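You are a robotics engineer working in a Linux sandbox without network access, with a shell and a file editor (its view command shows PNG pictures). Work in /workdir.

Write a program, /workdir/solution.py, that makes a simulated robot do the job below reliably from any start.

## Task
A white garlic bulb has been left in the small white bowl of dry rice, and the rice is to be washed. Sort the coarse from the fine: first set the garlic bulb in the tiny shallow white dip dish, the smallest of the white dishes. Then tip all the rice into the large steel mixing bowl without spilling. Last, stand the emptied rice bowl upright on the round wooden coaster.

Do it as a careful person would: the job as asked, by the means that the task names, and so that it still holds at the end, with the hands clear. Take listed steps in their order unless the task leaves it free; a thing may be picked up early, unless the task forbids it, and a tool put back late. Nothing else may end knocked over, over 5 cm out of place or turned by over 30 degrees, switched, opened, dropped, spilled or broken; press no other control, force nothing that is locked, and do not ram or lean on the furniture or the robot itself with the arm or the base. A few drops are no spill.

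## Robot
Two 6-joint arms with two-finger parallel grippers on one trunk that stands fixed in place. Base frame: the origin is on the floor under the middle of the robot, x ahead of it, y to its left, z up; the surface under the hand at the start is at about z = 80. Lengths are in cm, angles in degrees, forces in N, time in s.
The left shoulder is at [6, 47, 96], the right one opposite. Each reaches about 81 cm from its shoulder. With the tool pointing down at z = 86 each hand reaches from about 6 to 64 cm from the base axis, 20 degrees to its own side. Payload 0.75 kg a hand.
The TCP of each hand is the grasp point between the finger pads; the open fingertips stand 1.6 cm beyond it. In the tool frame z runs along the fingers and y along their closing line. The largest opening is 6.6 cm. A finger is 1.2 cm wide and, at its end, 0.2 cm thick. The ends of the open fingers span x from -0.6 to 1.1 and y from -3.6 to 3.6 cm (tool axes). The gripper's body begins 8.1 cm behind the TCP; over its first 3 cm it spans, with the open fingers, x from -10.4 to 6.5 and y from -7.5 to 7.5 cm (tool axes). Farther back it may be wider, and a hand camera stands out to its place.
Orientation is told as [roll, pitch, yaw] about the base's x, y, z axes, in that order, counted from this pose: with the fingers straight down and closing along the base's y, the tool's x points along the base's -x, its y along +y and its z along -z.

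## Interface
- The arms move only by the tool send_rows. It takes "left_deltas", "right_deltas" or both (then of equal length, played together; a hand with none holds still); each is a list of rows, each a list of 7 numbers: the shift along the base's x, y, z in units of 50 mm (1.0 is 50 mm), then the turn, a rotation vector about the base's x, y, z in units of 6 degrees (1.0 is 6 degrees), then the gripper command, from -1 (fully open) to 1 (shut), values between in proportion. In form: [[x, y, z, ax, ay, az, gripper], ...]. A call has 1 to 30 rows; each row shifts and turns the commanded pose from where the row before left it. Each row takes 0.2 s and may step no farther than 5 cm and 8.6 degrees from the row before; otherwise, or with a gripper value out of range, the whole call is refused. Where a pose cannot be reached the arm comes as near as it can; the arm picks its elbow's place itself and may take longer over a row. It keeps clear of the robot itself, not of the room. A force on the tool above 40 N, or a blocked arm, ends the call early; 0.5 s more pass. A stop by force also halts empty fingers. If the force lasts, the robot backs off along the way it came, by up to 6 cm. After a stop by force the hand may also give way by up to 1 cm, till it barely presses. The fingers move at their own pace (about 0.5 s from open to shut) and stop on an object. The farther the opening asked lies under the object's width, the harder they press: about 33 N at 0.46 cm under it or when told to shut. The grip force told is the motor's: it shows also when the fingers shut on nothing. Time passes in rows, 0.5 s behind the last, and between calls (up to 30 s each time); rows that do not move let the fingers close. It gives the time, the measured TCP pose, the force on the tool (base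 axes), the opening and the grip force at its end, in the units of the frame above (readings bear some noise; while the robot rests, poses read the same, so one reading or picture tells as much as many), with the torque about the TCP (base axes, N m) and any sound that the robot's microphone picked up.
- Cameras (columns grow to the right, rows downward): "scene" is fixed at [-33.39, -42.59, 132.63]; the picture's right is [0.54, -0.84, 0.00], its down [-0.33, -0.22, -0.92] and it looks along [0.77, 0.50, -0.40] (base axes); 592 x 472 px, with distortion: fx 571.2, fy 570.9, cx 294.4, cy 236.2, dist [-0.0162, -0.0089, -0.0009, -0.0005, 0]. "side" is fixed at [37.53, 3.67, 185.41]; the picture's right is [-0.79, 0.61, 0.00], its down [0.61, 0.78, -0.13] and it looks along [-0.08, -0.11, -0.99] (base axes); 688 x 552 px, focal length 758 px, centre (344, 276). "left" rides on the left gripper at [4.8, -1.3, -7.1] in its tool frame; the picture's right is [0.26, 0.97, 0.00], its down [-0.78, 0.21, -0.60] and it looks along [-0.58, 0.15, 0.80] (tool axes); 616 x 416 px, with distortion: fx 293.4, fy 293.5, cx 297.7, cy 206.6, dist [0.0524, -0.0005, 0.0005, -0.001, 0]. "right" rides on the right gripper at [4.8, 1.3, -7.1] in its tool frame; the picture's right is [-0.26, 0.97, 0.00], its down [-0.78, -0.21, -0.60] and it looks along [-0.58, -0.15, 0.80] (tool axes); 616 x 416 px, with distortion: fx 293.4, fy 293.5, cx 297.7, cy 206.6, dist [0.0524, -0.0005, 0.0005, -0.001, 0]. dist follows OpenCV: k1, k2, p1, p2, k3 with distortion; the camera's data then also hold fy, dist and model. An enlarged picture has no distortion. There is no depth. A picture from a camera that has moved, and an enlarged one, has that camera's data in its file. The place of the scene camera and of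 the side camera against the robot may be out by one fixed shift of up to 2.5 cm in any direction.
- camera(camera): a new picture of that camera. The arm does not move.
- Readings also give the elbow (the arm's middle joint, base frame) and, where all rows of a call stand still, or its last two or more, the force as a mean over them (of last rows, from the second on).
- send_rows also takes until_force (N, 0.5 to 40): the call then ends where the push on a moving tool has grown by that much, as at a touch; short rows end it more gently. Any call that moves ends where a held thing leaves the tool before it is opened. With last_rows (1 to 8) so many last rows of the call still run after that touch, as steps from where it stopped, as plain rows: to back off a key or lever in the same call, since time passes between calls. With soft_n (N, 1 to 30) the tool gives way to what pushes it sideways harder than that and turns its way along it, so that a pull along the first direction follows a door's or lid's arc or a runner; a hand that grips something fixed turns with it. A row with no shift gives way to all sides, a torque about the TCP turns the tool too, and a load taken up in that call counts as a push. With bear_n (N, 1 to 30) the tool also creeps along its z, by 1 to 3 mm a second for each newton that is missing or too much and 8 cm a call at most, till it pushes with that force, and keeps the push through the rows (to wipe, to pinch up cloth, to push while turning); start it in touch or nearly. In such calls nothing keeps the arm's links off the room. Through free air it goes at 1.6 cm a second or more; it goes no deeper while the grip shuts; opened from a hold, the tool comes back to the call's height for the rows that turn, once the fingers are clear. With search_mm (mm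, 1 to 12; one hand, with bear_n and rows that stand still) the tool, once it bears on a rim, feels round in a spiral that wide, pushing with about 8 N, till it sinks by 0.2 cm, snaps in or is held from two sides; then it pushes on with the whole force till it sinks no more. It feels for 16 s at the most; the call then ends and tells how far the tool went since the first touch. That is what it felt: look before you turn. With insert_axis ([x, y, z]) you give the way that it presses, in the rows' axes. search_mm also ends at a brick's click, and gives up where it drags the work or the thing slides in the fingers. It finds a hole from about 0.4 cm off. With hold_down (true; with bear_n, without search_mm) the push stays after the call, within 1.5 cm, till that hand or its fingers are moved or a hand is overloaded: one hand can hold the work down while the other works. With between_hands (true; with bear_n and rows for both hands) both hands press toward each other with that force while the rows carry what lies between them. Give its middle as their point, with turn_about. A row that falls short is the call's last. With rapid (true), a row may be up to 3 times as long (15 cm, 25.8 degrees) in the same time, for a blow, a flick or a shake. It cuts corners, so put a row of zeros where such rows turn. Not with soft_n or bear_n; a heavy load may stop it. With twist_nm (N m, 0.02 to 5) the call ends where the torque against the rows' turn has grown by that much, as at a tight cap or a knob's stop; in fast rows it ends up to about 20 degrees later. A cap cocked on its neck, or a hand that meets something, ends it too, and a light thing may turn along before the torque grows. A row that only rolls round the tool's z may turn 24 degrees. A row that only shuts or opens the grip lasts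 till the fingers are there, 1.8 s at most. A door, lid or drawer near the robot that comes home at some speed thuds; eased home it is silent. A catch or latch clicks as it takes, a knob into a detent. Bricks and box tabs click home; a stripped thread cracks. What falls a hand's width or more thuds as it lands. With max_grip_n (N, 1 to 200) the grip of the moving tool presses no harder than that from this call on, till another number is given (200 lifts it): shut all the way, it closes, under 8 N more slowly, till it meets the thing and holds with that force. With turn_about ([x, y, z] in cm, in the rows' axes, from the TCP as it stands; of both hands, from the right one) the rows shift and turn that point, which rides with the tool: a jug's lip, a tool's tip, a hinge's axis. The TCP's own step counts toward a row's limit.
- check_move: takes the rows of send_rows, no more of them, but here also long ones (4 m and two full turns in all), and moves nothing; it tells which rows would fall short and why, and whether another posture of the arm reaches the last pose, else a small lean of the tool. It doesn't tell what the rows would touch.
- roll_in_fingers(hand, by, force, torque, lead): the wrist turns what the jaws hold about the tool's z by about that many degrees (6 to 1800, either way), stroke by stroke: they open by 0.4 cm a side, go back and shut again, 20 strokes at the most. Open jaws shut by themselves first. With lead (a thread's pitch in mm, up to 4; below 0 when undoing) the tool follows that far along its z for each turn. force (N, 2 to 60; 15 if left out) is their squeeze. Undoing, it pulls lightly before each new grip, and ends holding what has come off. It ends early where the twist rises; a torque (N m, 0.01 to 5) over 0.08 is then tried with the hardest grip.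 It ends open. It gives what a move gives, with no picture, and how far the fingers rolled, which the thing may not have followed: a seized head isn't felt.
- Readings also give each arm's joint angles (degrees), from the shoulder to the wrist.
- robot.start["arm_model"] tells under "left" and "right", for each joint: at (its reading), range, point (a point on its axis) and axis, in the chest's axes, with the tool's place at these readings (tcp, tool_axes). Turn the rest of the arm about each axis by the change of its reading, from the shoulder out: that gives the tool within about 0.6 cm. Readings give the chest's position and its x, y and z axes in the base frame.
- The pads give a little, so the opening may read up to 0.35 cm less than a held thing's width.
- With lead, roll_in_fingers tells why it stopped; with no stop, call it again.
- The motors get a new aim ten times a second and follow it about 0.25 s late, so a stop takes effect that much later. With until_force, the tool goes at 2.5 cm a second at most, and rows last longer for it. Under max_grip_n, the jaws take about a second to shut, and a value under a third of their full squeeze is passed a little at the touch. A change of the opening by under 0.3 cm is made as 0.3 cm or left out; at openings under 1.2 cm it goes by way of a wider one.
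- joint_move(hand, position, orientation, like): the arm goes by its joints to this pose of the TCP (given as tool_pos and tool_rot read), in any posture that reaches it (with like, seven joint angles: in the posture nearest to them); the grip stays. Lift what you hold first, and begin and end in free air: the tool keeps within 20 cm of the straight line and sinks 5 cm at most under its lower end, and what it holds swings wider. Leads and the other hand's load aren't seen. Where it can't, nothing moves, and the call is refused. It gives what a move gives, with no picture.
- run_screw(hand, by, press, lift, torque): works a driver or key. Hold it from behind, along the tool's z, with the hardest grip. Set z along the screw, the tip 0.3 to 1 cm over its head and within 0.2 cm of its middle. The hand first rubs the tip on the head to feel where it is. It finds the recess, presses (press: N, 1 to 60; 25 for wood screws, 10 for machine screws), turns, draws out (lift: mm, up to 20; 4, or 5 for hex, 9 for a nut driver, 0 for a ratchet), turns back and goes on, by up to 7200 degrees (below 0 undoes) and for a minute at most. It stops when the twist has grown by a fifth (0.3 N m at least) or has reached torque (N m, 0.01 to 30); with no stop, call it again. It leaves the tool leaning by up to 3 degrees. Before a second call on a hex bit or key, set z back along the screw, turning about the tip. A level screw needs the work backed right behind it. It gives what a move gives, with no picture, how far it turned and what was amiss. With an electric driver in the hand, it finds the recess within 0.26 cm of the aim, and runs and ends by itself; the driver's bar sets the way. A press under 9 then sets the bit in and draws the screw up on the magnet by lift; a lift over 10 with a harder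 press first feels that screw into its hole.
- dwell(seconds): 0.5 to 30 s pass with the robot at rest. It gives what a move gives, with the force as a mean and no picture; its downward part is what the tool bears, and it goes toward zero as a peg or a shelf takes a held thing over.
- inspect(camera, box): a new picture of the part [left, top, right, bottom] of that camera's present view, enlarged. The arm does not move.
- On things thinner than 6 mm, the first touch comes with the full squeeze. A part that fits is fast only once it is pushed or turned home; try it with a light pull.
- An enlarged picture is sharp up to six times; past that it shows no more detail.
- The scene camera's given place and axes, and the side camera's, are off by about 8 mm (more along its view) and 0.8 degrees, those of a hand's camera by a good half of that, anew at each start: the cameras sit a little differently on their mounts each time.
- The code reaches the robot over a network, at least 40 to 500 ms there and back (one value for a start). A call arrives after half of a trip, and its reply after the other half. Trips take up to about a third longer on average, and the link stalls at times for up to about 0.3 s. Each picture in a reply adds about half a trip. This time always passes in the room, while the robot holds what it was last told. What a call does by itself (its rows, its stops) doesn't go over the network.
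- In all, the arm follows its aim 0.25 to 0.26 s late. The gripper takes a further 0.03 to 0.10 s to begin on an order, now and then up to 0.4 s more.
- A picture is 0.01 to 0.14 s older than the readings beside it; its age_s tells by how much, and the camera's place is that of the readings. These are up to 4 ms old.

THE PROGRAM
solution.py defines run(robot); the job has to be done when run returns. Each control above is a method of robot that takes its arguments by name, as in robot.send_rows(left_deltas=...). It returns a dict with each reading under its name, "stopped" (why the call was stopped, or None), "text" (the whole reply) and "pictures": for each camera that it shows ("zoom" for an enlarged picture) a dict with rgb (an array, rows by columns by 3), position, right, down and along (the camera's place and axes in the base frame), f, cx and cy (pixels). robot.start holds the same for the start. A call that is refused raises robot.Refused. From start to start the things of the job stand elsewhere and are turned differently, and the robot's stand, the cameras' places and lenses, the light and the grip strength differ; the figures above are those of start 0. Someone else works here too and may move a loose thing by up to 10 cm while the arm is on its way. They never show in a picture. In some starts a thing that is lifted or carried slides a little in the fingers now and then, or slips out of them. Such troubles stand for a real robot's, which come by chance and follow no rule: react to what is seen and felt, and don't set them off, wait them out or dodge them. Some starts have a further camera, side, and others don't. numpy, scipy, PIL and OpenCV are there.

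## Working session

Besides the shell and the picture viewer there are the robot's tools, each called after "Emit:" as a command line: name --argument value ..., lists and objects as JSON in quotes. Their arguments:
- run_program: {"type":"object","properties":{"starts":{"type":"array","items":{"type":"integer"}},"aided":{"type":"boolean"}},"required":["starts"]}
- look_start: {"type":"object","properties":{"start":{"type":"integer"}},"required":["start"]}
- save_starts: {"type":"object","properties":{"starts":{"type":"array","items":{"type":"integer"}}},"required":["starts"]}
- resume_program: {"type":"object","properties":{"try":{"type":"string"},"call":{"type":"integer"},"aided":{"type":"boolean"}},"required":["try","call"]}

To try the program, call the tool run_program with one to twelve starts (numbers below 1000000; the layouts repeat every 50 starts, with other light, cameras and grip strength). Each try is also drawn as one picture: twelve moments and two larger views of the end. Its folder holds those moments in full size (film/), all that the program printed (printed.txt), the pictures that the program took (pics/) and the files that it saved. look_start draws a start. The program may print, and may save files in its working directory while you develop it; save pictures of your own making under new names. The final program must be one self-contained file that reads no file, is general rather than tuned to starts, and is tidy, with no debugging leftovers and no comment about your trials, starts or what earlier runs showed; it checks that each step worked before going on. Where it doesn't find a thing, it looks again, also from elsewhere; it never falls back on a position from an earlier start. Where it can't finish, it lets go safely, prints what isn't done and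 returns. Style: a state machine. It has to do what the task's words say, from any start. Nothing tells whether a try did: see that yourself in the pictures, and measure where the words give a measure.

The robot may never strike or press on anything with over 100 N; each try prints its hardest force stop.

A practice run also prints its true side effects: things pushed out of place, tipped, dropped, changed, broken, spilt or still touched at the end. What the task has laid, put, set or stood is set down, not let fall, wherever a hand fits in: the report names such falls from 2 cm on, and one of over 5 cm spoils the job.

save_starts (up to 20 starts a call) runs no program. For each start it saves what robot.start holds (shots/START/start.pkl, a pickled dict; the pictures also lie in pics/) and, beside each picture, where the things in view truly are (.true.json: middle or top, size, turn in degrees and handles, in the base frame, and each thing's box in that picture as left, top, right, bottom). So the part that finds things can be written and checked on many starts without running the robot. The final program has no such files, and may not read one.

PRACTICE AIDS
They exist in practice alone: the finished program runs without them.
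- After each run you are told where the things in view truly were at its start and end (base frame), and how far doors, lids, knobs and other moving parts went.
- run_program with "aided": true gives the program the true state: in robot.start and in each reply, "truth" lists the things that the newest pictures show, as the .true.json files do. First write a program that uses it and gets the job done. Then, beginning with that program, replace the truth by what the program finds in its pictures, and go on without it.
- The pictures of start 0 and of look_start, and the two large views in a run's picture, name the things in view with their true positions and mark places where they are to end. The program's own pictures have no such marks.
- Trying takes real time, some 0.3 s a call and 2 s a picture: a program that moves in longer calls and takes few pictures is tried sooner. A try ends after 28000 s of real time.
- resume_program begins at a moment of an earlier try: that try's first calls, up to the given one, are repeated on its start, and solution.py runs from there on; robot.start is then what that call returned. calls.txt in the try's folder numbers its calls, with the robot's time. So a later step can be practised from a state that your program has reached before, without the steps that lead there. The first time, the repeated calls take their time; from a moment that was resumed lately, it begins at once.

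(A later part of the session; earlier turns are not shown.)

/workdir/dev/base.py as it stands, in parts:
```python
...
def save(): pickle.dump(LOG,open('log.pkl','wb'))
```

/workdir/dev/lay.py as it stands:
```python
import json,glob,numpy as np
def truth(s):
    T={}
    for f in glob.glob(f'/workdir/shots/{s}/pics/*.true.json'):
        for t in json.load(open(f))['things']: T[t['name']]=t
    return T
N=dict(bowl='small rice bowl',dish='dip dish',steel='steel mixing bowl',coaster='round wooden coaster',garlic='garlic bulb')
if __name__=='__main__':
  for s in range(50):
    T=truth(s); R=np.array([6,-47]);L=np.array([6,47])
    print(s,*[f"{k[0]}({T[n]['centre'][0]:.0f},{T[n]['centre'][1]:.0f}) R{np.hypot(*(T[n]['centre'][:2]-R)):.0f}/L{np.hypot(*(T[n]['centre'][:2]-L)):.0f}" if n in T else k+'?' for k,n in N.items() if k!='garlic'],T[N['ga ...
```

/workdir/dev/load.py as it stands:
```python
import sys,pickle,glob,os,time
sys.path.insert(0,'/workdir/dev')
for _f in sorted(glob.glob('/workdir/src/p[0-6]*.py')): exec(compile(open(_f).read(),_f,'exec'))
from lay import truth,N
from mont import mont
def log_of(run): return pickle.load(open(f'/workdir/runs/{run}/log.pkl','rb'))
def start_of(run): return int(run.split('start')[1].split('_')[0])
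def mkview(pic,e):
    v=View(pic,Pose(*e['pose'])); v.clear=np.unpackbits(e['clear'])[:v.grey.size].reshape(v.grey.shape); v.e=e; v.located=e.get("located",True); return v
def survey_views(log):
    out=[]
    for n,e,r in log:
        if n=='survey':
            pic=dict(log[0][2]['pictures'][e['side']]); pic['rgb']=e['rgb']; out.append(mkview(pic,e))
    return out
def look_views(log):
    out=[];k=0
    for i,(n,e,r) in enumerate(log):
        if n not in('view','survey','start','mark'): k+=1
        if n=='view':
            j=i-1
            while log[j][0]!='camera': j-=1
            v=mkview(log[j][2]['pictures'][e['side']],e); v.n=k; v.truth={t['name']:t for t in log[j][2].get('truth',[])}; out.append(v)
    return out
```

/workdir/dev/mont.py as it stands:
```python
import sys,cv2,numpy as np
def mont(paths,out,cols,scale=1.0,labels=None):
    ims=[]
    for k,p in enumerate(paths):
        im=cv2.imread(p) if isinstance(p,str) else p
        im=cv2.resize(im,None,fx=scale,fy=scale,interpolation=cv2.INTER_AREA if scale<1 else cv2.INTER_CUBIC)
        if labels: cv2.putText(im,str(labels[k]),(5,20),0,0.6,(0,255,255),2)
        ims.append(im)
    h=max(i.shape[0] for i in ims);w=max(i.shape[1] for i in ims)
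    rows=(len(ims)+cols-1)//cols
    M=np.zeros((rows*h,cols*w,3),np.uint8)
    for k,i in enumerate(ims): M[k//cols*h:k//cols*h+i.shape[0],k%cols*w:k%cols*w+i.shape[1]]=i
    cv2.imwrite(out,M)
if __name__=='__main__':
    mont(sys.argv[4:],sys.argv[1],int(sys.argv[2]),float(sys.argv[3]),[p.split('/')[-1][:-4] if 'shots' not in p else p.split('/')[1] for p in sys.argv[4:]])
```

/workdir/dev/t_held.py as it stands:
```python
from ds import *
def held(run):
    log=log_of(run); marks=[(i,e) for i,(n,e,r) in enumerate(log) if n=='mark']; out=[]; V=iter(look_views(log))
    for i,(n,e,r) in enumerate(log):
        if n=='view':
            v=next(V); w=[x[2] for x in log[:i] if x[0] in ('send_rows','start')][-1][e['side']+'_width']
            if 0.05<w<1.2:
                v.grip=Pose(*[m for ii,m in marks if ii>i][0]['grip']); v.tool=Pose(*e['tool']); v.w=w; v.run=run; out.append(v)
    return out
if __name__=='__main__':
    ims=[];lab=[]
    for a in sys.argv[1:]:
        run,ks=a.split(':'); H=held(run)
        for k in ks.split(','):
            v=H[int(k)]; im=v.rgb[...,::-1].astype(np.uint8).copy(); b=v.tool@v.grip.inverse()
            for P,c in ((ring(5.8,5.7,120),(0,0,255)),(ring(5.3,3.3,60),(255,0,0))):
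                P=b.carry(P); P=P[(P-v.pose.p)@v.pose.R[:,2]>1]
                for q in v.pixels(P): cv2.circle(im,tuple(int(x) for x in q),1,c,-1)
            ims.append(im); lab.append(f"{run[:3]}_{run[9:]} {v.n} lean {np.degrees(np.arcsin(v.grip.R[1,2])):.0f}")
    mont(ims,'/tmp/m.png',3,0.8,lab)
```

```bash
cd /workdir; sed -n 150,260p runs/018_start39/notes.txt; ls runs/018_start39 runs/018_start39/pics runs/018_start39/film; cat runs/018_start39/printed.txt | tail -20
```

```text
  #94 look r True tool [ 32.35 -19.44 101.03] shift [0.47 0.54 0.62] tilt [ 2.68 -2.72  2.44]
STATE pour
  #95 197.20 r 30 [28.19, 20.48, 103.13] [58.7, -52.4, 29.4] F [-9.6, -21.5, -1.5] w 0.27 33.10 
       truth b[32.3, 21.5, 99.2] t54 f91.2
  #96 198.90 r 5 [28.2, 21.31, 103.16] [59.9, -51.9, 28.0] F [-8.8, -20.6, -1.7] w 0.27 33.30  err [ 0.   0.5 -2. ] 0.8 sag [ 0.  -0.2  2.4]
       truth b[32.3, 22.4, 99.2] t55 f91.2
  #97 200.50 r 5 [28.25, 20.81, 103.46] [61.0, -51.7, 27.7] F [11.7, 27.2, -5.0] w 0.27 33.10  err [ 0.1  0.  -0.7] 0.3 sag [-0.  -0.1  3.1]
       truth b[32.2, 22.0, 99.5] t55 f91.5
     measure_grip 0.10
  #98 look r False tool [ 28.72  21.35 104.08] shift [0.47 0.54 0.62] tilt [ 2.68 -2.72  2.44]
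  #99 206.40 l 24 [39.94, 41.89, 111.62] [-5.8, -24.8, -107.5] F [-14.1, -0.4, -7.6] w 6.59 0.10  err [ 0.4  0.1 -0.5] 3.1 sag [-0.3 -0.4  0.1]
  #100 look l True tool [ 39.58  41.99 111.27] shift [-0.36  0.1  -0.35] tilt [ 3.65 -0.59 -1.39]
     sight steel bowl [38.  21.4 80. ]
  #101 212.50 r 25 [32.41, 15.72, 106.96] [108.7, -32.2, -8.8] F [0.7, 3.5, 3.3] w 0.27 32.90  err [ 0.  -0.   0.8] 0.5 sag [-0.  -0.1  2.3]
       truth b[35.3, 18.9, 103.3] t94 f95.3
  #102 217.30 r 21 [35.7, 12.21, 112.27] [128.8, -8.7, -17.8] F [-8.7, -14.4, 2.5] w 0.27 33.10  err [0.1 0.3 0.3] 0.3 sag [-0.3 -0.2  2.1]
       truth b[37.9, 16.6, 110.1] t124 f102.1
  #104 224.00 r 20 [27.92, 20.39, 103.98] [61.6, -51.9, 28.3] F [-9.9, -20.7, -1.1] w 0.27 32.80  err [-0.2 -0.4 -0.2] 1.1 sag [ 0.1 -0.2  2.3]
       truth b[31.9, 21.6, 100.1] t55 f92.0
  #105 look l True tool [ 39.75  41.92 111.24] shift [-0.19  0.03 -0.38] tilt [ 3.74 -0.32 -1.43]
     rice_area steel bowl 100.47
  #106 229.90 l 24 [29.95, 49.87, 117.12] [-4.7, -1.7, 1.5] F [11.8, 1.6, 11.0] w 6.59 0.10  err [-0.2 -0.1  0.7] 2.3 sag [-0.  -0.3 -0.7]
STATE stand_bowl
  #107 234.70 r 21 [37.86, -8.26, 101.48] [-8.3, -30.0, 92.3] F [12.0, 13.1, -1.3] w 0.25 32.90  err [-0.1 -0.3  1.3] 0.6 sag [ 0.4 -0.1  0.9]
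       truth b[43.2, -8.2, 99.4] t3 f96.2
     measure_grip 0.17
  #108 look r True tool [ 38.14  -7.79 101.99] shift [0.28 0.47 0.51] tilt [ 2.29 -1.92  3.14]
  #109 238.40 r 12 [42.75, -13.15, 92.88] [-11.4, -29.9, 62.9] F [2.3, 2.4, 5.1] w 0.25 33.10  err [-0.2 -0.1 -0.3] 0.4 sag [ 0.6 -0.1  1.2]
       truth b[47.4, -16.2, 90.7] t1 f87.7
     measure_grip 0.15
  #110 look r True tool [ 43.05 -12.89  93.17] shift [0.3  0.26 0.29] tilt [ 0.49 -1.38  2.86]
     sight coaster [46.8 -4.8 80. ]
  #111 242.20 r 13 [40.88, -5.2, 89.76] [-12.6, -32.4, 94.3] F [-11.6, -12.4, -1.0] w 0.25 33.40  err [-0.  -0.2 -0.2] 0.5 sag [ 0.7 -0.   1.3]
       truth b[46.7, -5.4, 88.0] t4 f84.8
     measure_grip 0.22
  #112 look r True tool [41.45 -4.95 90.27] shift [0.57 0.25 0.51] tilt [ 1.6  -2.37  2.12]
  #113 244.80 r 7 [40.66, -5.04, 88.34] [-11.7, -31.4, 94.2] F [-6.5, -6.9, 2.6] w 0.25 33.10  err [ 0.  -0.   0.1] 0.2 sag [0.7 0.  1.3]
       truth b[46.4, -5.2, 86.5] t2 f83.4
  #114 246.70 r 6 [40.49, -5.12, 87.33] [-11.9, -31.2, 94.2] F [3.0, 1.9, 4.5] w 0.25 33.00  err [-0.1 -0.1 -0. ] 0.3 sag [ 0.9 -0.   1.3]
       truth b[46.3, -5.3, 85.5] t2 f82.4
  #115 248.50 r 6 [40.71, -4.92, 87.01] [-12.0, -31.2, 94.8] F [-12.9, -10.1, 0.6] w 0.25 33.00  err [0.1 0.1 0.1] 0.4 sag [ 0.9 -0.   1.3]
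       truth b[46.5, -5.1, 85.2] t2 f82.1
  #116 250.30 r 6 [40.59, -5.04, 86.5] [-11.4, -31.3, 94.6] F [2.3, 2.6, 4.0] w 0.25 33.30  err [-0.  -0.  -0.1] 0.5 sag [ 0.9 -0.   1.3]
       truth b[46.4, -5.2, 84.6] t2 f81.5
  #117 251.90 r 5 [40.62, -5.02, 86.2] [-11.7, -31.4, 94.6] F [1.2, 1.5, 5.6] w 0.25 32.70  err [0. 0. 0.] 0.3 sag [ 0.9 -0.   1.3]
       truth b[46.4, -5.2, 84.3] t2 f81.2
  #118 253.80 r 6 [40.64, -4.97, 86.16] [-12.1, -31.5, 94.9] F [2.4, 0.3, 7.1] w 0.25 33.20  err [0.  0.1 0.4] 0.5 sag [ 0.9 -0.   1.3]
  #119 255.60 r 6 [40.68, -4.91, 86.13] [-12.3, -31.8, 95.1] F [1.1, 0.6, 8.5] w 0.25 33.20  err [0.1 0.1 0.7] 0.8 sag [ 0.9 -0.   1.3]
  #120 257.20 r 5 [40.64, -4.92, 86.11] [-12.4, -31.7, 95.5] F [-4.0, -3.3, 3.3] w 0.24 33.30  err [-0. -0. -0.] 0.4 sag [ 0.9 -0.   1.3]
     set_down [ 0.03  0.11 -0.15]
  #121 259.50 r 3 [40.63, -4.9, 86.11] [-12.5, -31.7, 95.9] F [1.5, 1.7, 0.5] w 3.25 0.20 
       truth b[46.6, -4.9, 84.2] t0 f81.4
  #122 261.90 r 9 [40.17, -6.79, 89.57] [-13.0, -31.9, 96.5] F [11.1, 10.4, -4.6] w 3.25 0.20  err [0.2 0.2 0.5] 0.6 sag [ 0.6 -0.   0.8]
  #123 264.30 r 9 [38.44, -11.94, 96.71] [-12.7, -32.0, 96.1] F [11.9, 10.4, -2.7] w 3.25 0.00  err [0.1 0.2 0.2] 0.4 sag [ 0.4 -0.1  0.6]
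  #124 265.70 r 3 [38.33, -12.05, 96.67] [-12.3, -31.8, 96.0] F [5.6, 5.8, -3.7] w 6.59 0.00 
STATE review
  #125 270.20 r 19 [26.07, -7.27, 100.36] [1.3, 2.1, 59.8] F [-7.5, -15.5, -5.4] w 6.59 0.10  err [-0.   0.2 -0.1] 0.8 sag [ 0.3 -0.2  0.7]
  #126 look r True tool [ 25.95  -6.62 100.55] shift [-0.12  0.65  0.19] tilt [2.64 1.64 4.7 ]
     sight dip dish [27.81 -4.95 80.  ]
     garlic_in dip dish [28.2 -4.5 80. ]
  #127 273.70 r 12 [42.96, -9.6, 100.57] [-3.1, -11.9, 42.2] F [-13.1, -13.6, -4.1] w 6.59 0.10  err [ 0.  -0.  -0.2] 0.3 sag [ 0.3 -0.2  1. ]
  #128 look r True tool [ 42.99  -9.06 100.74] shift [0.03 0.54 0.17] tilt [1.66 0.29 4.77]
     sight rice bowl [46.74 -4.51 81.4 ]
     rice_area rice bowl 0.00
STATE finish
  #129 279.40 r 23 [30.19, -50.88, 117.17] [-1.8, -1.7, -4.9] F [11.5, -0.5, 8.0] w 6.59 0.00  err [ 0.2 -0.3  1.3] 1.4 sag [ 0.1  0.1 -0.4]
cpu 19.13
runs/018_start39:
calls.txt
film
film.png
log.pkl
notes.txt
pics
printed.txt
solution.py

runs/018_start39/film:
00_0s.png
01_22s.png
02_47s.png
03_64s.png
04_82s.png
05_101s.png
06_113s.png
07_136s.png
08_160s.png
09_197s.png
10_238s.png
11_279s.png

runs/018_start39/pics:
000_left.json
000_left.png
000_right.json
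000_right.png
000_scene.json
000_scene.png
000_side.json
000_side.png
005_right.json
005_right.png
008_right.json
008_right.png
010_right.json
010_right.png
014_left.json
014_left.png
017_left.json
017_left.png
019_left.json
019_left.png
023_right.json
023_right.png
026_right.json
026_right.png
028_right.json
028_right.png
031_right.json
031_right.png
046_right.json
046_right.png
048_right.json
048_right.png
051_right.json
051_right.png
061_right.json
061_right.png
063_right.json
063_right.png
068_right.json
068_right.png
070_right.json
070_right.png
078_right.json
078_right.png
080_right.json
080_right.png
084_right.json
084_right.png
102_right.json
102_right.png
104_right.json
104_right.png
108_right.json
108_right.png
110_right.json
110_right.png
117_right.json
117_right.png
119_right.json
119_right.png
124_right.json
124_right.png
126_left.json
126_left.png
133_left.json
133_left.png
136_right.json
136_right.png
139_right.json
139_right.png
141_right.json
141_right.png
157_right.json
157_right.png
159_right.json
159_right.png
The rice bowl has slid in the fingers; taking it anew.
Done.
```

```bash
cd /workdir; cat src/p3_find.py; cat dev/build.sh; cat dev/logwrap.py; ls dev
```

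```text
# ------------------------------------------------------------------ finding things

def ramp(value, low, high):
    return np.clip((value - low) / (high - low), 0, 1)


def warmth(view):
    red, _, blue = cv2.split(blur(view.rgb, 1.0) + 4)
    return (red - blue) / (red + blue)


def speckle(light, size):
    return blur(np.abs(light - blur(light, size)), size)


def wood(view):
    """For each pixel, how much it has the colour of wood (0 to 1)."""
    red, green, _ = cv2.split(blur(view.rgb, 1.0) + 4)
    return ramp(warmth(view), 0.15, 0.3) * ramp(green / red, 0.4, 0.5) * ramp(green / red, 0.95, 0.85)


def ring_mean(image, radius, order=0):
    """For each cell, the image's mean on the ring round it, turned back by so many times the outward direction."""
    size = int(radius) + 2
    y, x = np.mgrid[-size:size + 1, -size:size + 1]
    ring = np.clip(1.5 - np.abs(np.hypot(x, y) - radius), 0, 1)
    kernel = ring / ring.sum() * np.exp(1j * order * np.arctan2(y, x))
    return sum(cv2.filter2D(part(image).astype(np.float32), -1, part(kernel), borderType=cv2.BORDER_CONSTANT)
               for part in ((np.real, np.imag) if order else (np.real,)))


def rim_scores(views, kind, grid, base=TOP):
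    """For each cell, how well the views show the thing's outline round it (about 0.7 at best)."""
    total, seen = np.zeros(grid.shape), np.zeros(grid.shape)
    radius = kind.radius / grid.step
    for view in views:
        if kind is COASTER:
            shade, valid = view.plan(wood(view), grid, base + 0.8 * kind.height)
        else:
            shade, valid = view.plan(view.light, grid, base + kind.height)
        dy, dx = np.gradient(blur(shade, 0.8))
        slope = valid * (dx + 1j * dy) / np.sqrt(dx * dx + dy * dy + 0.02 ** 2)
        outline = 0.25 * ring_mean(slope ** 2, radius - 0.5, 2) - 0.4 * ring_mean(slope, radius, 1)
        if kind is COASTER:
            inside = ring_mean(shade * valid, 0.85 * radius) - ring_mean(shade * valid, 1.25 * radius)
        else:
            inside = ring_mean(slope, radius - kind.lip / grid.step, 1)
        share = ring_mean(valid, radius)
        total += share * (outline + 0.35 * inside)
        seen += share * share
    return total / (seen + 0.08)


def garlic_scores(view, grid):
    """For each cell, how well the view shows a smooth, cream ball there that stands out all round (0 to 1)."""
    z = TOP + 3.0
    light, valid = view.plan(view.light, grid, z)
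    warm = warmth(view)
    warm = view.plan(warm - np.median(warm[view.clear > 0]), grid, z)[0]
    rough = ramp(speckle(blur(light, 0.07 / grid.step), 0.2 / grid.step), 0.022, 0.05)
    glare = ramp(light, np.log(245), np.log(258))
    skin = valid * (1 - rough) * np.maximum(ramp(warm, 0.015, 0.04) * ramp(warm, 0.2, 0.13), glare)

    def mean(image, *radii):
        return np.mean([ring_mean(image, radius / grid.step) for radius in radii], axis=0)

    seen = np.maximum(mean(valid, 2.7, 3.0), 0.7)
    brighter = mean(light, 1.0, 1.8) - mean(light * valid, 2.7, 3.0) / seen
    return mean(skin, 1.0, 1.5, 2.0) * mean(rough * valid, 2.7, 3.0) / seen * ramp(brighter, -0.1, 0.1)


def garlic_in(view, kind, foot):
    """The garlic's place if the view shows it in this white vessel, else None."""
    grid = Grid.around(foot, kind.radius + 3, 0.1)
    place, score = grid.best(garlic_scores(view, grid) * (grid.distances(foot) < kind.radius - 1.5))
    return at_height(place, TOP) if score > GARLIC.least_score else None


def rice_area(view, kind, foot, before=None):
    """Square cm of the vessel's floor that are grainy, or changed since the view before; None if too little shows."""
    grid, floor_z, eye = Grid.around(foot, 0.6 * kind.radius + 1, 0.05), foot[2] + 1.0, view.pose.p
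    light, valid = view.plan(view.light, grid, floor_z)
    at_rim = eye + (grid.points(floor_z) - eye) * (eye[2] - foot[2] - kind.height) / (eye[2] - floor_z)
    open_to_view = (valid > 0) & (np.linalg.norm((at_rim - foot)[..., :2], axis=-1) < kind.radius - kind.lip - 0.5)
    floor = grid.distances(foot) < 0.55 * kind.radius
    if open_to_view[floor].mean() < 0.4:
        return None
    grains = speckle(blur(light, 1.0), 3.0) > 0.035
    if before is not None:
        grains |= blur(np.abs(blur(light - before.plan(before.light, grid, floor_z)[0], 3.0)), 6.0) > 0.1
    return float((grains & floor & open_to_view).sum() * grid.step ** 2)


def fit_rim(view, kind, guess):
    """The middle of a white vessel's foot, from its rim near the guess; None if there is no such rim."""
    outward, eye = heading(np.arange(0.0, 360.0, 3.0)), view.pose.p
    centre = guess + UP * (kind.height - 0.05)
    for span in (0.7, 0.3):
        offsets = np.arange(-span - 0.1, span + 0.101, 0.02)
        rim = centre + outward * kind.radius
        wall_shows = ((eye - rim) * outward).sum(1) > 0.15 * (eye[2] - centre[2])
        lines = rim[:, None] + outward[:, None] * offsets[:, None]
        visible = view.shows(lines).all(1) & ~wall_shows
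        drop = -gaussian_filter1d(sample(view.light, view.pixels(lines)), 2.5, axis=1, order=1)[:, 5:-5]
        edge = (rim + outward * offsets[5:-5][drop.argmax(1), None])[visible & (drop.max(1) > 0.012), :2]
        if len(edge) < 20:
            return None
        fit = least_squares(lambda x: np.r_[np.linalg.norm(edge - x[:2], axis=1) - kind.radius - x[2], 3 * x[2]] / 0.04,
                            [*centre[:2], 0.0], loss="soft_l1")
        centre = at_height(fit.x, centre[2])
    round_edge = (np.abs(fit.fun[:-1]) < 3).sum() >= max(20, 0.6 * visible.sum())
    right_size = abs(fit.x[2]) < 0.1 + 0.25 * kind.radius / (eye[2] - centre[2])
    return at_height(centre, guess[2]) if round_edge and right_size else None


def measure_grip(view, mount, planned):
    """The tool's pose in the held rice bowl's frame and how far the bowl has slid; None if its rim isn't seen."""
    camera, pad = planned @ mount, planned.carry([PAD])[0]
    rim = ring(BOWL.radius - 0.05, BOWL.height - 0.15, 144)
    near = np.abs(wrap(bearing(rim) - bearing(camera.p))) < 70
    dy, dx = np.gradient(blur(view.light, 1.5) - blur(view.light, 5.0))
    slopes = np.pad(blur(np.dstack([dx, dy]) / np.sqrt(dx * dx + dy * dy + 0.006 ** 2)[..., None], 1.0),
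                    [(1, 1), (1, 1), (0, 0)])
    inside, clear = np.pad(np.ones_like(view.clear), 1), np.pad(view.clear, 1)
    best, steps = np.array([0.8, 0.0, 0.0]), np.array([0.07, 1.5, 1.5])
    for counts in ((17, 4, 13), (4, 4, 4)):
        trials = best + steps * lattice(*(np.arange(-n, n + 1) for n in counts))
        slide, droop, pivot = trials.T
        # The wall is steeper toward the rim, so a bowl that slides also droops.
        axes = turn(np.outer(-droop - 4 * slide, [0, 1, 0]) + np.outer(pivot, planned.R[:, 1]))
        bowls = Pose(pad, axes) @ Pose(-pad - np.outer(slide, UP), np.eye(3))
        uv = view.lens.pixels((bowls.carry(rim) - camera.p) @ camera.R)
        across = (np.roll(uv, -1, 1) - np.roll(uv, 1, 1))[..., ::-1] * [1, -1]
        across /= np.linalg.norm(across, axis=-1, keepdims=True) + 1e-9
        cells = tuple(np.moveaxis(np.clip(np.rint(uv[..., ::-1]) + 1, 0, np.array(clear.shape) - 1).astype(int), -1, 0))
        over_rim = ((camera.p - bowls.p) * axes[..., 2]).sum(-1) - BOWL.height
        weights = np.where(near, inside[cells], 0.7 * clear[cells] * ramp(over_rim, 0.2, 0.8)[:, None])
        edges = (weights * (slopes[cells] * across).sum(-1)).reshape(len(trials), -1, 6).sum(-1)
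        unlikely = 0.3 * np.minimum(slide, 0) ** 2 + 0.002 * droop ** 2 + 0.0005 * pivot ** 2
        scores = np.abs(edges).sum(-1) / (weights.sum(-1) + 5) - unlikely
        best, steps = trials[scores.argmax()], steps / 3
    return (bowls.pick(scores.argmax()).inverse() @ planned, best[0]) if scores.max() > 0.35 else None


def sight(views, kind, grid, others, expected=None):
    """The foot of the thing where the views show it on the grid, away from the other things; None if nowhere.

    Less evidence is asked for where the best match is at the expected place.
    """
    free = np.ones(grid.shape, bool)
    for other, place in others.items():
        free &= grid.distances(place) > other.radius
    guesses = []
    for base in (TOP, TOP + COASTER.height) if kind is BOWL else (TOP,):
        scores = garlic_scores(views[-1], grid) if kind is GARLIC else rim_scores(views, kind, grid, base)
        place, score = grid.best(scores * free)
        guesses.append((score, at_height(place, base)))
    score, guess = max(guesses, key=lambda scored: scored[0])
    as_expected = expected is not None and apart(guess, expected) < 1.5
    if score < kind.least_score * (0.65 if as_expected else 1):
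        return None
    feet = [foot for view in views if kind in (BOWL, DISH) and (foot := fit_rim(view, kind, guess)) is not None]
    return np.median(feet, axis=0) if feet else None if kind is BOWL else guess
#!/bin/bash
cd /workdir; cat src/p[0-6]_*.py "$@" dev/logwrap.py > solution.py; python3 -m py_compile solution.py

# ---- development logging
import pickle as _pk, traceback as _tb, time as _tm
_GRIP=[]; _LOG=[]; _TXT=[]
def note(*a):
    _TXT.append(' '.join(np.array2string(x,precision=2,suppress_small=True) if isinstance(x,np.ndarray) else (f'{x:.2f}' if isinstance(x,float) else str(x)) for x in a))
_SHORT={'garlic bulb':'g','small rice bowl':'b','dip dish':'d','steel mixing bowl':'s','round wooden coaster':'c'}
class _Proxy:
    def __init__(s,r): s._r=r; s.start=r.start; s.Refused=r.Refused; s.n=0; s.last={}; _LOG.append(('start',{},dict(r.start))); s.truth(r.start)
    def truth(s,r):
        out=[]
        for t in r.get('truth',[]):
            k=_SHORT.get(t['name']); c=np.array(t['centre'])
            if k and (k not in s.last or np.abs(c-s.last[k]).max()>.25): s.last[k]=c; out.append(f"{k}{t['centre']} t{t.get('tilt')} f{t['foot_top_z'][0]}")
        if out: note('       truth',*out)
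    def __getattr__(s,name):
        def call(**kw):
            r=getattr(s._r,name)(**kw); s.n+=1; _LOG.append((name,kw,dict(r)))
            side='left' if 'left_deltas' in kw else 'right'
            if name=='send_rows':
                note(f'  #{s.n}',r['time_s'],side[0],len(kw[side+'_deltas']),r[side+'_tool_pos'],r[side+'_tool_rot'],'F',r[side+'_ft_force'],'w',r[side+'_width'],r[side+'_finger_force'],r['stopped'] or '',*[f'{k}={v}' for k,v in r.items() if k not in _LOG[0][2] and 'mean force' not in k and 'allow a turn' not in k and k!='truth'])
            s.truth(r)
            return r
        return call
def _logview(tag,v,hand,**k): _LOG.append((tag,dict(side=hand.side,pose=tuple(v.pose),clear=np.packbits(v.clear),tool=tuple(hand.pose),mount=tuple(hand.mount),**k),None))
_look=Hand.look
def _look2(self,*a,**k):
    v=_look(self,*a,**k); _logview('view',v,self,located=v.located)
    note(f'  #{self.robot.n} look',self.side[0],v.located,'tool',self.pose.p,'shift',self.shift,'tilt',rotvec_of(self.tilt)); return v
Hand.look=_look2
def _wrap_state(name):
    f=getattr(Job,name)
    def g(self):
        note('STATE',name); _LOG.append(('mark',dict(state=name,where={k.name:v for k,v in self.where.items()},grip=tuple(_GRIP[-1]) if _GRIP else ()),None))
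        try: r=f(self)
        except Exception as e: note('EXC',repr(e)); raise
        if name=='survey':
            for i,v in enumerate(self.views): _logview('survey',v,self.hands[i//4],rgb=v.rgb.astype(np.uint8))
            for h in self.hands: note('mount',h.side,h.mount.p-h.told_mount.p)
        return r
    g.__name__=name; setattr(Job,name,g)
for _n in ('survey','search','review','seek_garlic','take_garlic','put_garlic','take_bowl','pour','stand_bowl','recover','finish','let_go','put_back'): _wrap_state(_n)
def _wrap_fn(name,show):
    f=globals()[name]
    def g(*a,**k):
        r=f(*a,**k); t=show(a,r)
        if t: note('    ',name,*t)
        return r
    globals()[name]=g
_wrap_fn('sight',lambda a,r:(a[1].name,r))
_wrap_fn('rice_area',lambda a,r:(a[1].name,r))
_wrap_fn('garlic_in',lambda a,r:(a[1].name,r))
_wrap_fn('plan_grip',lambda a,r:(float(r[0]),r[1].side,'lean',float(np.degrees(np.arcsin(r[2].R[1,2]))),r[3].p))
_sd=Hand.set_down
def _sd2(self,stand):
    _sd(self,stand); note('     set_down',self.pose.p-(stand@self.load.grip).p)
Hand.set_down=_sd2
_wrap_fn('measure_grip',lambda a,r:(_GRIP.append(a[2]),r and float(r[1]))[1:])
_mv=Hand.move
def _mv2(self,*goals,**k):
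    _mv(self,*goals,**k); g=goals[-1]; _TXT[[i for i,t in enumerate(_TXT) if t.startswith('  #')][-1]]+=' err '+str(np.round(self.pose.p-g.p,1))+f' {g.distance(self.pose)[1]:.1f} sag '+str(np.round(self.sag[:3],1))
Hand.move=_mv2
_run=run
def run(robot):
    t=_tm.process_time()
    try: _run(_Proxy(robot))
    except Exception: note(_tb.format_exc()); print(_tb.format_exc()[-600:])
    note('cpu',_tm.process_time()-t)
    _pk.dump(_LOG,open('log.pkl','wb')); open('notes.txt','w').write('\n'.join(_TXT)+'\n')
an1.py
ba.py
base.py
build.sh
ds.py
f1.py
f2.py
lay.py
load.py
logwrap.py
mont.py
n.sh
plan0.py
prof.py
t_cmd.py
t_ds.py
t_fill.py
t_find.py
t_fit.py
t_fric.py
t_g.py
t_g2.py
t_g3.py
t_grip.py
t_gt.py
t_held.py
t_inhand.py
t_lean.py
t_mg.py
t_new.py
t_pk.py
t_pl.py
t_plan.py
t_prof.py
t_r.py
t_r2.py
t_sl2.py
t_slide.py
t_v.py
t_w.py
t_wv.py
t_x7.py
tab.py
vis.py
x1.py
x2.py
x3.py
x4.py
x5.py
x6.py
x7.py
xs.py
```

```bash
cd /workdir; python3 -c "
from PIL import Image
import glob
fs=['068','070','078','080','084','104']
ims=[Image.open(f'runs/018_start39/pics/{f}_right.png') for f in fs]
W,H=ims[0].size
m=Image.new('RGB',(W*3,H*2))
for i,im in enumerate(ims): m.paste(im,((i%3)*W,(i//3)*H))
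m.save('/tmp/m.png')
"
```

```text
(no output)
```

View /tmp/m.png

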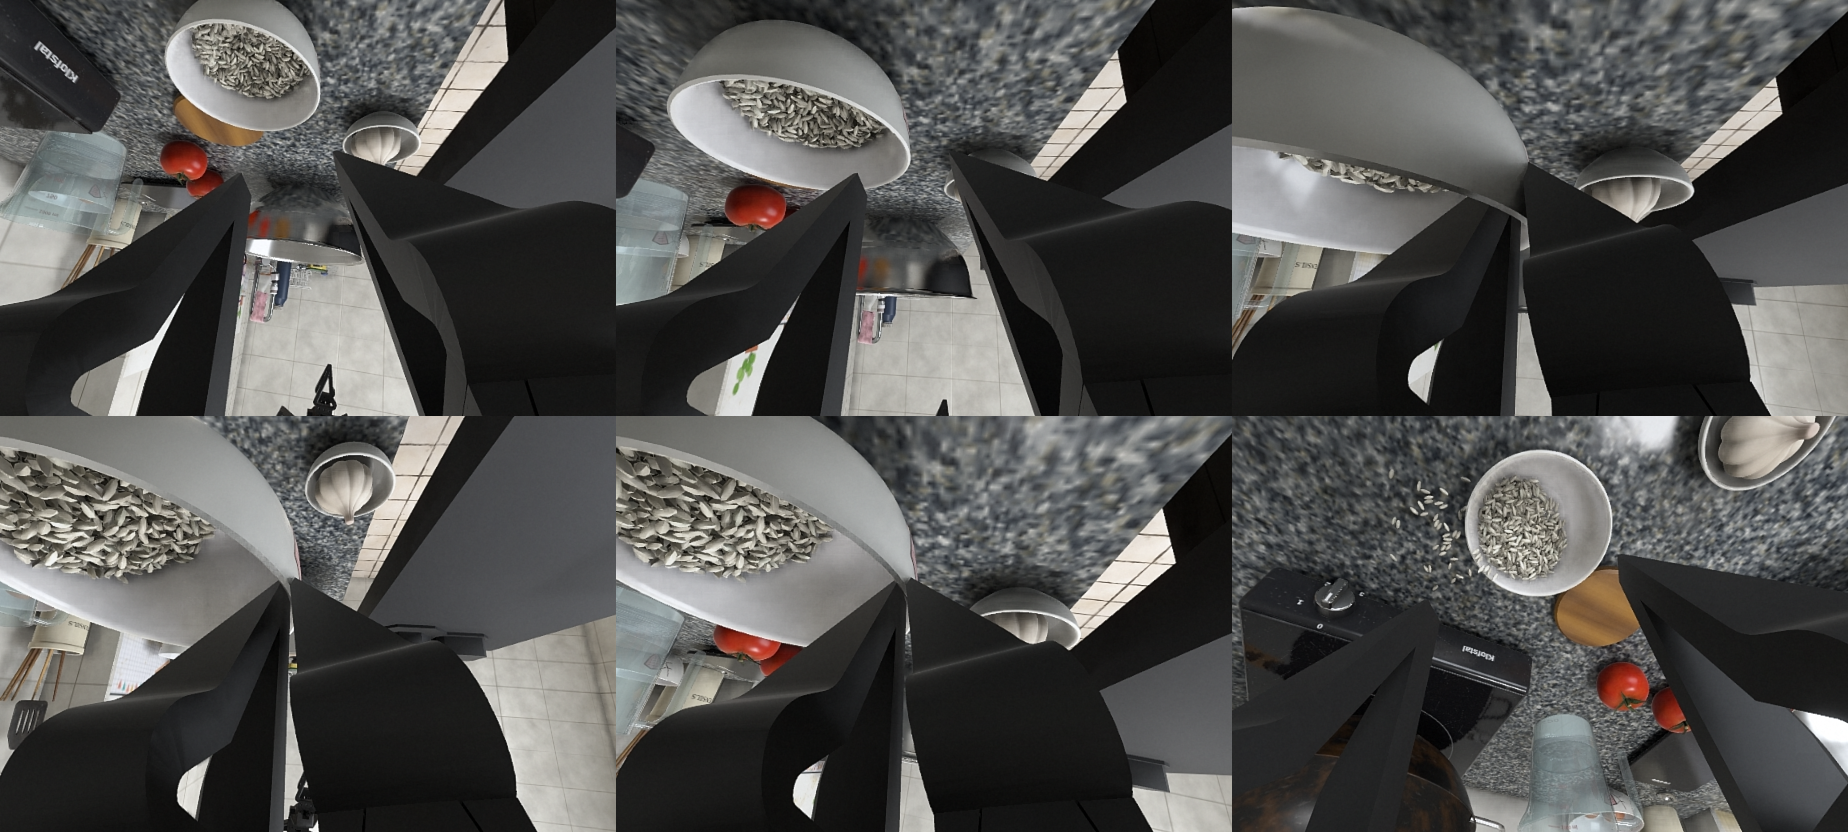

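```bash
cd /workdir/dev; cat t_sl2.py; python3 t_sl2.py ../runs/018_* 2>&1 | head -80; grep -H plan_grip ../runs/018_*/notes.txt | cut -c9-100
```

```text
from load import *
np.set_printoptions(precision=1,suppress=True,floatmode='fixed',sign=' ')
for run in sys.argv[1:]:
    log=log_of(run); k=0; ref=None; out=[]; w={}
    last=None
    for i,(n,e,r) in enumerate(log):
        if n not in('view','survey','start','mark'): k+=1
        if n=='send_rows':
            s='left' if 'left_deltas' in e else 'right'; w[s]=(r[s+'_width'],r[s+'_finger_force'])
            if w[s][1]<5 and w[s][0]<6.5 and ref is not None and s==ref[1]: ref=None; out.append('|')
        if n=='view' and e['located'] and e['side'] in w and .05<w[e['side']][0]<1.2:
            j=i-1
            while log[j][0]!='camera': j-=1
            T=[t for t in log[j][2].get('truth',[]) if t['name']=='small rice bowl' and t['centre'][1]<50]
            if not T: continue
            tool=Pose(*e['tool']); d=tool.inverse().carry([T[0]['centre']])[0]
            if ref is None: ref=(d,e['side']); out.append(f'lean{np.degrees(np.arccos(-tool.R[2,2])):.0f} {d}')
            elif np.linalg.norm(d-ref[0])>0.45: out.append(f'#{k}{d-ref[0]}'); ref=(d,e['side'])
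    print(run[:3]+run[9:],*out)
../18_start14 lean37 [ 1.5 -4.8  2.9] | lean37 [ 1.9 -4.7  2.9] |
../18_start16 lean37 [ 1.9 -4.9  2.6] #74[-0.1  0.1  0.6] |
../18_start23 lean37 [ 1.5  5.2  3.4] | lean37 [ 1.4  5.3  3.3] #92[ 0.1 -0.1  0.4] #108[ 0.3 -0.3  0.5] #110[ 0.2 -0.4  0.5] |
../18_start26 lean37 [ 1.6 -4.9  2.6] #76[ 0.9  0.1  1.3] |
../18_start29 lean37 [ 2.1 -4.9  2.5] |
../18_start39 lean37 [ 2.3 -4.5  2.4] #62[ 0.4  0.2  2.1] | lean37 [ 2.2 -4.5  2.3] |
../18_start4 lean37 [ 2.0  5.4  2.8] #75[-0.4 -0.3  0.3] |
../18_start44 lean37 [ 1.9  5.1  2.8] #74[-0.6  0.0  0.4] #76[ 0.6 -0.3 -0.4] |
../18_start45 lean35 [ 1.5  4.5  2.9] #68[ 0.5  0.0 -0.1] #80[-0.5  0.1  0.1] |
../18_start46 lean35 [ 1.5  4.9  2.7] |
../18_start6 lean36 [ 1.9  5.3  2.9] | lean36 [ 2.0  5.3  3.0] #107[-0.6  0.0  0.2] |
../18_start9 lean37 [ 1.2 -5.0  2.7] |
018_start14/notes.txt:     plan_grip 3.63 right lean -35.00 [ 34.36 -22.19  85.15]
018_start14/notes.txt:     plan_grip 3.66 right lean -35.00 [ 35.6  -22.14  85.15]
018_start16/notes.txt:     plan_grip 0.39 right lean -35.00 [ 34.44 -26.03  85.15]
018_start23/notes.txt:     plan_grip 5.19 right lean 35.00 [ 38.47 -27.71  85.15]
018_start23/notes.txt:     plan_grip 5.21 right lean 35.00 [ 39.22 -27.6   85.15]
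018_start26/notes.txt:     plan_grip 10.51 right lean -35.00 [ 39.44 -17.03  85.15]
018_start29/notes.txt:     plan_grip 2.85 right lean -35.00 [ 34.44 -21.69  85.15]
018_start39/notes.txt:     plan_grip 4.34 right lean -35.00 [ 34.66 -17.52  85.15]
018_start39/notes.txt:     plan_grip 4.31 right lean -35.00 [ 35.4  -17.14  85.15]
018_start4/notes.txt:     plan_grip 2.63 right lean 35.00 [ 41.91 -32.32  85.15]
018_start44/notes.txt:     plan_grip 5.11 right lean 35.00 [ 38.91 -22.69  85.15]
018_start45/notes.txt:     plan_grip 0.26 left lean 35.00 [39.94 -8.62 85.15]
018_start46/notes.txt:     plan_grip 1.05 left lean 35.00 [ 34.53 -11.95  85.15]
018_start6/notes.txt:     plan_grip 12.01 right lean 35.00 [ 42.95 -22.85  85.15]
018_start6/notes.txt:     plan_grip 11.96 right lean 35.00 [ 43.17 -22.79  85.15]
018_start9/notes.txt:     plan_grip 7.85 right lean -35.00 [ 39.44 -17.39  85.15]
```

```bash
cd /workdir; for s in 6 14 23 26; do echo "=== $s"; awk '/STATE take_bowl/{p=1} p' runs/018_start$s/notes.txt | grep -E "STATE|measure_grip|truth b|EXC|left the" | cut -c1-150 | head -48; done
```

```text
=== 6
STATE take_bowl
       truth b[44.9, -17.2, 85.4] t1 f82.4
     measure_grip 0.36
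       truth b[42.8, -20.0, 98.9] t3 f95.6
     measure_grip 1.90
STATE put_back
       truth b[42.0, -20.0, 100.8] t8 f97.2
       truth b[44.1, -17.1, 88.5] t8 f84.7
     measure_grip 0.38
       truth b[45.1, -17.0, 85.1] t3 f81.8
       truth b[44.9, -17.1, 84.1] t3 f80.8
       truth b[45.1, -16.9, 83.7] t3 f80.3
       truth b[45.0, -17.0, 83.2] t3 f80.0
       truth b[45.1, -16.9, 82.9] t2 f79.9
STATE review
STATE take_bowl
       truth b[45.0, -17.2, 85.4] t2 f82.4
     measure_grip 0.38
       truth b[43.1, -19.9, 98.6] t4 f95.3
     measure_grip 0.31
STATE pour
       truth b[42.9, 19.5, 99.4] t54 f91.4
       truth b[42.9, 20.5, 99.4] t55 f91.3
       truth b[43.2, 20.5, 100.1] t56 f92.0
     measure_grip 0.08
       truth b[38.5, 21.1, 104.6] t94 f96.6
       truth b[34.6, 21.2, 111.3] t124 f103.4
       truth b[42.8, 20.1, 98.7] t56 f90.6
STATE stand_bowl
       truth b[45.0, -5.8, 99.6] t2 f96.6
     measure_grip 0.29
       truth b[37.4, 4.1, 92.0] t4 f88.7
     measure_grip 0.29
       truth b[48.2, -2.3, 87.6] t3 f84.3
     measure_grip 0.29
       truth b[48.2, -2.1, 86.4] t4 f83.0
       truth b[48.2, -2.0, 85.4] t4 f82.1
       truth b[48.2, -2.1, 84.9] t4 f81.5
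       truth b[48.2, -2.0, 84.4] t4 f81.0
       truth b[48.5, -1.6, 84.4] t5 f81.0
STATE review
STATE finish
=== 14
STATE take_bowl
       truth b[39.7, -21.8, 82.9] t1 f79.9
       truth b[39.7, -21.7, 85.9] t1 f83.0
     measure_grip 0.05
  #59 115.70 r 15 [33.06, -22.82, 94.37] [-13.1, -35.1, 97.5] F [2.7, 1.0, 2.3] w 0.00 25.90 stopped in row 6 (right hand): the held thing left the to
       truth b[41.2, -21.9, 82.8] t0 f80.0
EXC Trouble('the right arm fell short: stopped in row 6 (right hand): the held thing left the tool; the commanded pose is now the measured one')
STATE recover
STATE review
STATE take_bowl
       truth b[40.9, -21.9, 85.6] t1 f82.7
     measure_grip 0.22
       truth b[38.0, -24.0, 98.5] t1 f95.5
     measure_grip 0.12
STATE pour
       truth b[30.3, 20.5, 99.1] t53 f90.8
       truth b[29.9, 23.0, 99.1] t55 f90.8
     measure_grip 0.17
       truth b[31.8, 20.2, 103.3] t95 f94.9
       truth b[34.0, 18.0, 110.4] t126 f102.1
       truth b[29.8, 22.5, 99.5] t56 f91.1
STATE stand_bowl
       truth b[43.5, -12.9, 100.1] t3 f96.9
     measure_grip 0.19
       truth b[48.4, -20.8, 91.4] t1 f88.5
     measure_grip -0.06
       truth b[46.3, -10.6, 87.3] t1 f84.4
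     measure_grip 0.19
       truth b[46.2, -10.5, 86.3] t1 f83.3
       truth b[46.3, -10.6, 85.4] t2 f82.4
       truth b[46.2, -10.4, 85.0] t2 f82.0
       truth b[46.2, -10.4, 84.5] t2 f81.5
       truth b[46.5, -10.1, 84.2] t0 f81.4
STATE review
STATE finish
=== 23
STATE take_bowl
       truth b[40.8, -22.1, 82.9] t2 f79.9
       truth b[40.7, -22.3, 85.8] t1 f82.8
     measure_grip -0.09
       truth b[36.5, -23.8, 97.9] t3 f94.7
     measure_grip 1.59
STATE put_back
       truth b[37.1, -24.2, 100.4] t11 f96.1
       truth b[40.8, -22.4, 87.8] t8 f84.0
     measure_grip 0.01
       truth b[41.2, -22.2, 84.9] t5 f81.5
       truth b[40.9, -22.4, 83.8] t5 f80.4
       truth b[41.2, -22.2, 83.5] t5 f80.1
       truth b[41.2, -22.2, 83.1] t5 f79.7
       truth b[41.5, -22.3, 83.0] t4 f79.6
STATE review
STATE take_bowl
       truth b[42.5, -22.3, 83.0] t3 f79.7
       truth b[42.3, -22.4, 85.9] t3 f82.6
     measure_grip 0.10
       truth b[38.7, -24.1, 97.7] t1 f94.7
     measure_grip -0.02
STATE pour
       truth b[43.3, 14.3, 98.1] t50 f90.1
       truth b[43.8, 17.1, 98.1] t52 f90.0
       truth b[44.0, 17.0, 98.4] t54 f90.3
     measure_grip 0.33
       truth b[57.8, 70.1, 82.8] t0 f80.0
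       truth b[43.9, 16.9, 98.6] t54 f90.5 b[57.8, 70.1, 82.8] t0 f80.0
       truth b[43.9, 16.9, 98.8] t54 f90.6
       truth b[40.8, 17.0, 103.5] t93 f95.2
       truth b[37.3, 17.3, 109.7] t123 f101.3
       truth b[43.9, 16.6, 99.3] t52 f91.1
STATE stand_bowl
       truth b[44.6, -12.6, 99.6] t4 f96.2
     measure_grip 0.64
       truth b[36.6, -4.4, 89.6] t1 f86.6
     measure_grip 0.71
       truth b[47.6, -10.3, 87.6] t5 f84.1
     measure_grip 0.96
       truth b[47.2, -10.2, 85.7] t1 f82.7
       truth b[47.1, -10.0, 84.8] t1 f81.8
       truth b[47.2, -10.2, 84.5] t1 f81.5
       truth b[47.5, -10.0, 84.2] t0 f81.4
STATE review
STATE finish
=== 26
STATE take_bowl
       truth b[45.0, -16.6, 83.0] t3 f79.7
       truth b[44.9, -16.8, 86.0] t3 f82.7
     measure_grip -0.11
       truth b[42.2, -19.2, 98.8] t4 f95.4
     measure_grip -0.18
STATE pour
       truth b[33.6, 23.2, 99.1] t53 f91.1
       truth b[33.3, 24.9, 99.1] t55 f91.0
     measure_grip 0.17
       truth b[35.5, 22.2, 105.6] t97 f97.4
       truth b[37.8, 19.9, 113.3] t127 f105.3
       truth b[33.0, 24.3, 98.6] t57 f90.5
STATE stand_bowl
       truth b[48.6, -7.4, 99.2] t3 f96.1
     measure_grip 0.87
       truth b[53.2, -17.6, 90.4] t3 f87.3
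     measure_grip 0.85
       truth b[52.2, -4.8, 86.9] t1 f83.9
     measure_grip 1.06
       truth b[52.3, -4.7, 86.0] t2 f82.9
       truth b[52.4, -4.7, 85.1] t2 f81.9
       truth b[52.4, -4.7, 84.7] t2 f81.6
       truth b[52.3, -4.7, 84.4] t2 f81.2
       truth b[52.5, -4.3, 84.4] t4 f81.1
STATE review
STATE finish
```

```bash
cd /workdir/dev; cat t_mg.py; cat t_g3.py; cat load.py
```

```text
from load import *
ims=[];lab=[]
for run in sys.argv[1:]:
    log=log_of(run); V=look_views(log); txt=open(f'/workdir/runs/{run}/notes.txt').read().split('\n')
    ns=[int(txt[i+1].split()[0][1:]) for i,l in enumerate(txt) if 'measure_grip' in l]
    for v in V:
        if v.n in ns[:4]: ims.append(v.rgb[...,::-1].astype(np.uint8).copy()); lab.append(f'{run} {v.n}')
mont(ims,'/tmp/m.png',4,0.7,lab)
from t_held import *
from multiprocessing import Pool
def mg(view, mount, planned, along=1.0, dr=4.0, wd=0.002, wp=0.0005, counts0=(19,6,11), steps0=(0.07,1.2,1.2), mid=0.7, ws=0.0, far=0.7, nearw=60):
    camera, pad = planned @ mount, planned.carry([PAD])[0]
    rim = ring(BOWL.radius - 0.05, BOWL.height - 0.15, 144)
    near = np.abs(wrap(bearing(rim) - bearing(camera.p))) < nearw
    dy, dx = np.gradient(blur(view.light, 1.5) - blur(view.light, 5.0))
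    slopes = np.pad(blur(np.dstack([dx, dy]) / np.sqrt(dx * dx + dy * dy + 0.006 ** 2)[..., None], 1.0), [(1, 1), (1, 1), (0, 0)])
    inside, clear = np.pad(np.ones_like(view.clear), 1), np.pad(view.clear, 1)
    best, steps = np.array([mid, 0.0, 0.0]), np.array(steps0)
    way=planned.R[:,2]/-planned.R[2,2]; way=along*way*[0,1,1]-(1-along)*UP
    for counts in (counts0, (4, 4, 4)):
        trials = best + steps * lattice(*(np.arange(-n, n + 1) for n in counts))
        slide, droop, pivot = trials.T
        axes = turn(np.outer(-droop - dr * slide, [0, 1, 0]) + np.outer(pivot, planned.R[:, 1]))
        bowls = Pose(pad, axes) @ Pose(-pad + np.outer(slide, way), np.eye(3))
        uv = view.lens.pixels((bowls.carry(rim) - camera.p) @ camera.R)
        across = (np.roll(uv, -1, 1) - np.roll(uv, 1, 1))[..., ::-1] * [1, -1]
        across /= np.linalg.norm(across, axis=-1, keepdims=True) + 1e-9
        cells = tuple(np.moveaxis(np.clip(np.rint(uv[..., ::-1]) + 1, 0, np.array(clear.shape) - 1).astype(int), -1, 0))
        over_rim = ((camera.p - bowls.p) * axes[..., 2]).sum(-1) - BOWL.height
        weights = np.where(near, inside[cells], far * clear[cells] * ramp(over_rim, 0.2, 0.8)[:, None])
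        edges = (weights * (slopes[cells] * across).sum(-1)).reshape(len(trials), -1, 6).sum(-1)
        scores = np.abs(edges).sum(-1) / (weights.sum(-1) + 5) - wd * droop ** 2 - wp * pivot ** 2 - ws*np.minimum(slide,0)**2
        best, steps = trials[scores.argmax()], steps / 3
    return bowls.pick(scores.argmax()).inverse() @ planned, best, scores.max()
def data():
    D=[]
    for run in runs('014'):
        for v in held(run):
            if not v.located or 'small rice bowl' not in v.truth: continue
            v.t=v.truth['small rice bowl']; v.clear[:]=1; v.run=run
            for side in (1,-1): v.hide(v.tool.carry(finger_corners(v.w,side)))
            D.append(v)
    return D
def one(a):
    v=D[a[0]]; g,x,s=mg(v,Pose(*v.e['mount']),v.grip,**a[1]); b=v.tool@g.inverse()
    return np.r_[b.inverse().carry([v.t['centre']])[0]-[0,0,2.85],np.degrees(np.arccos(b.R[2,2]))-v.t['tilt'],x,s]
def ev(kw,show=False):
    with Pool(2) as p: R=np.array(p.map(one,[(i,kw) for i in range(len(D))]))
    print(kw,len(R),'rms',np.sqrt((R[:,:4]**2).mean(0)).round(2),'max',np.abs(R[:,:4]).max(0).round(1),'minscore',R[:,7].min().round(2))
    if show:
        for v,r in zip(D,R):
            if abs(r[2])>.4 or abs(r[3])>6 or abs(r[1])>.8 or abs(r[6])>9: print('   ',v.run,v.n,r.round(1))
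    return R
D=data()
if __name__=='__main__':
    print(os.cpu_count())
    ev(dict(along=0),True); ev(dict(along=1)); ev(dict(along=.6))
    ev(dict(along=1,counts0=(17,4,18),steps0=(.07,1.5,1.6),mid=.8,wp=0.0002),True)
import sys,pickle,glob,os,time
sys.path.insert(0,'/workdir/dev')
for _f in sorted(glob.glob('/workdir/src/p[0-6]*.py')): exec(compile(open(_f).read(),_f,'exec'))
from lay import truth,N
from mont import mont
def log_of(run): return pickle.load(open(f'/workdir/runs/{run}/log.pkl','rb'))
def start_of(run): return int(run.split('start')[1].split('_')[0])
def mkview(pic,e):
    v=View(pic,Pose(*e['pose'])); v.clear=np.unpackbits(e['clear'])[:v.grey.size].reshape(v.grey.shape); v.e=e; v.located=e.get("located",True); return v
def survey_views(log):
    out=[]
    for n,e,r in log:
        if n=='survey':
            pic=dict(log[0][2]['pictures'][e['side']]); pic['rgb']=e['rgb']; out.append(mkview(pic,e))
    return out
def look_views(log):
    out=[];k=0
    for i,(n,e,r) in enumerate(log):
        if n not in('view','survey','start','mark'): k+=1
        if n=='view':
            j=i-1
            while log[j][0]!='camera': j-=1
            v=mkview(log[j][2]['pictures'][e['side']],e); v.n=k; v.truth={t['name']:t for t in log[j][2].get('truth',[])}; out.append(v)
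    return out
```

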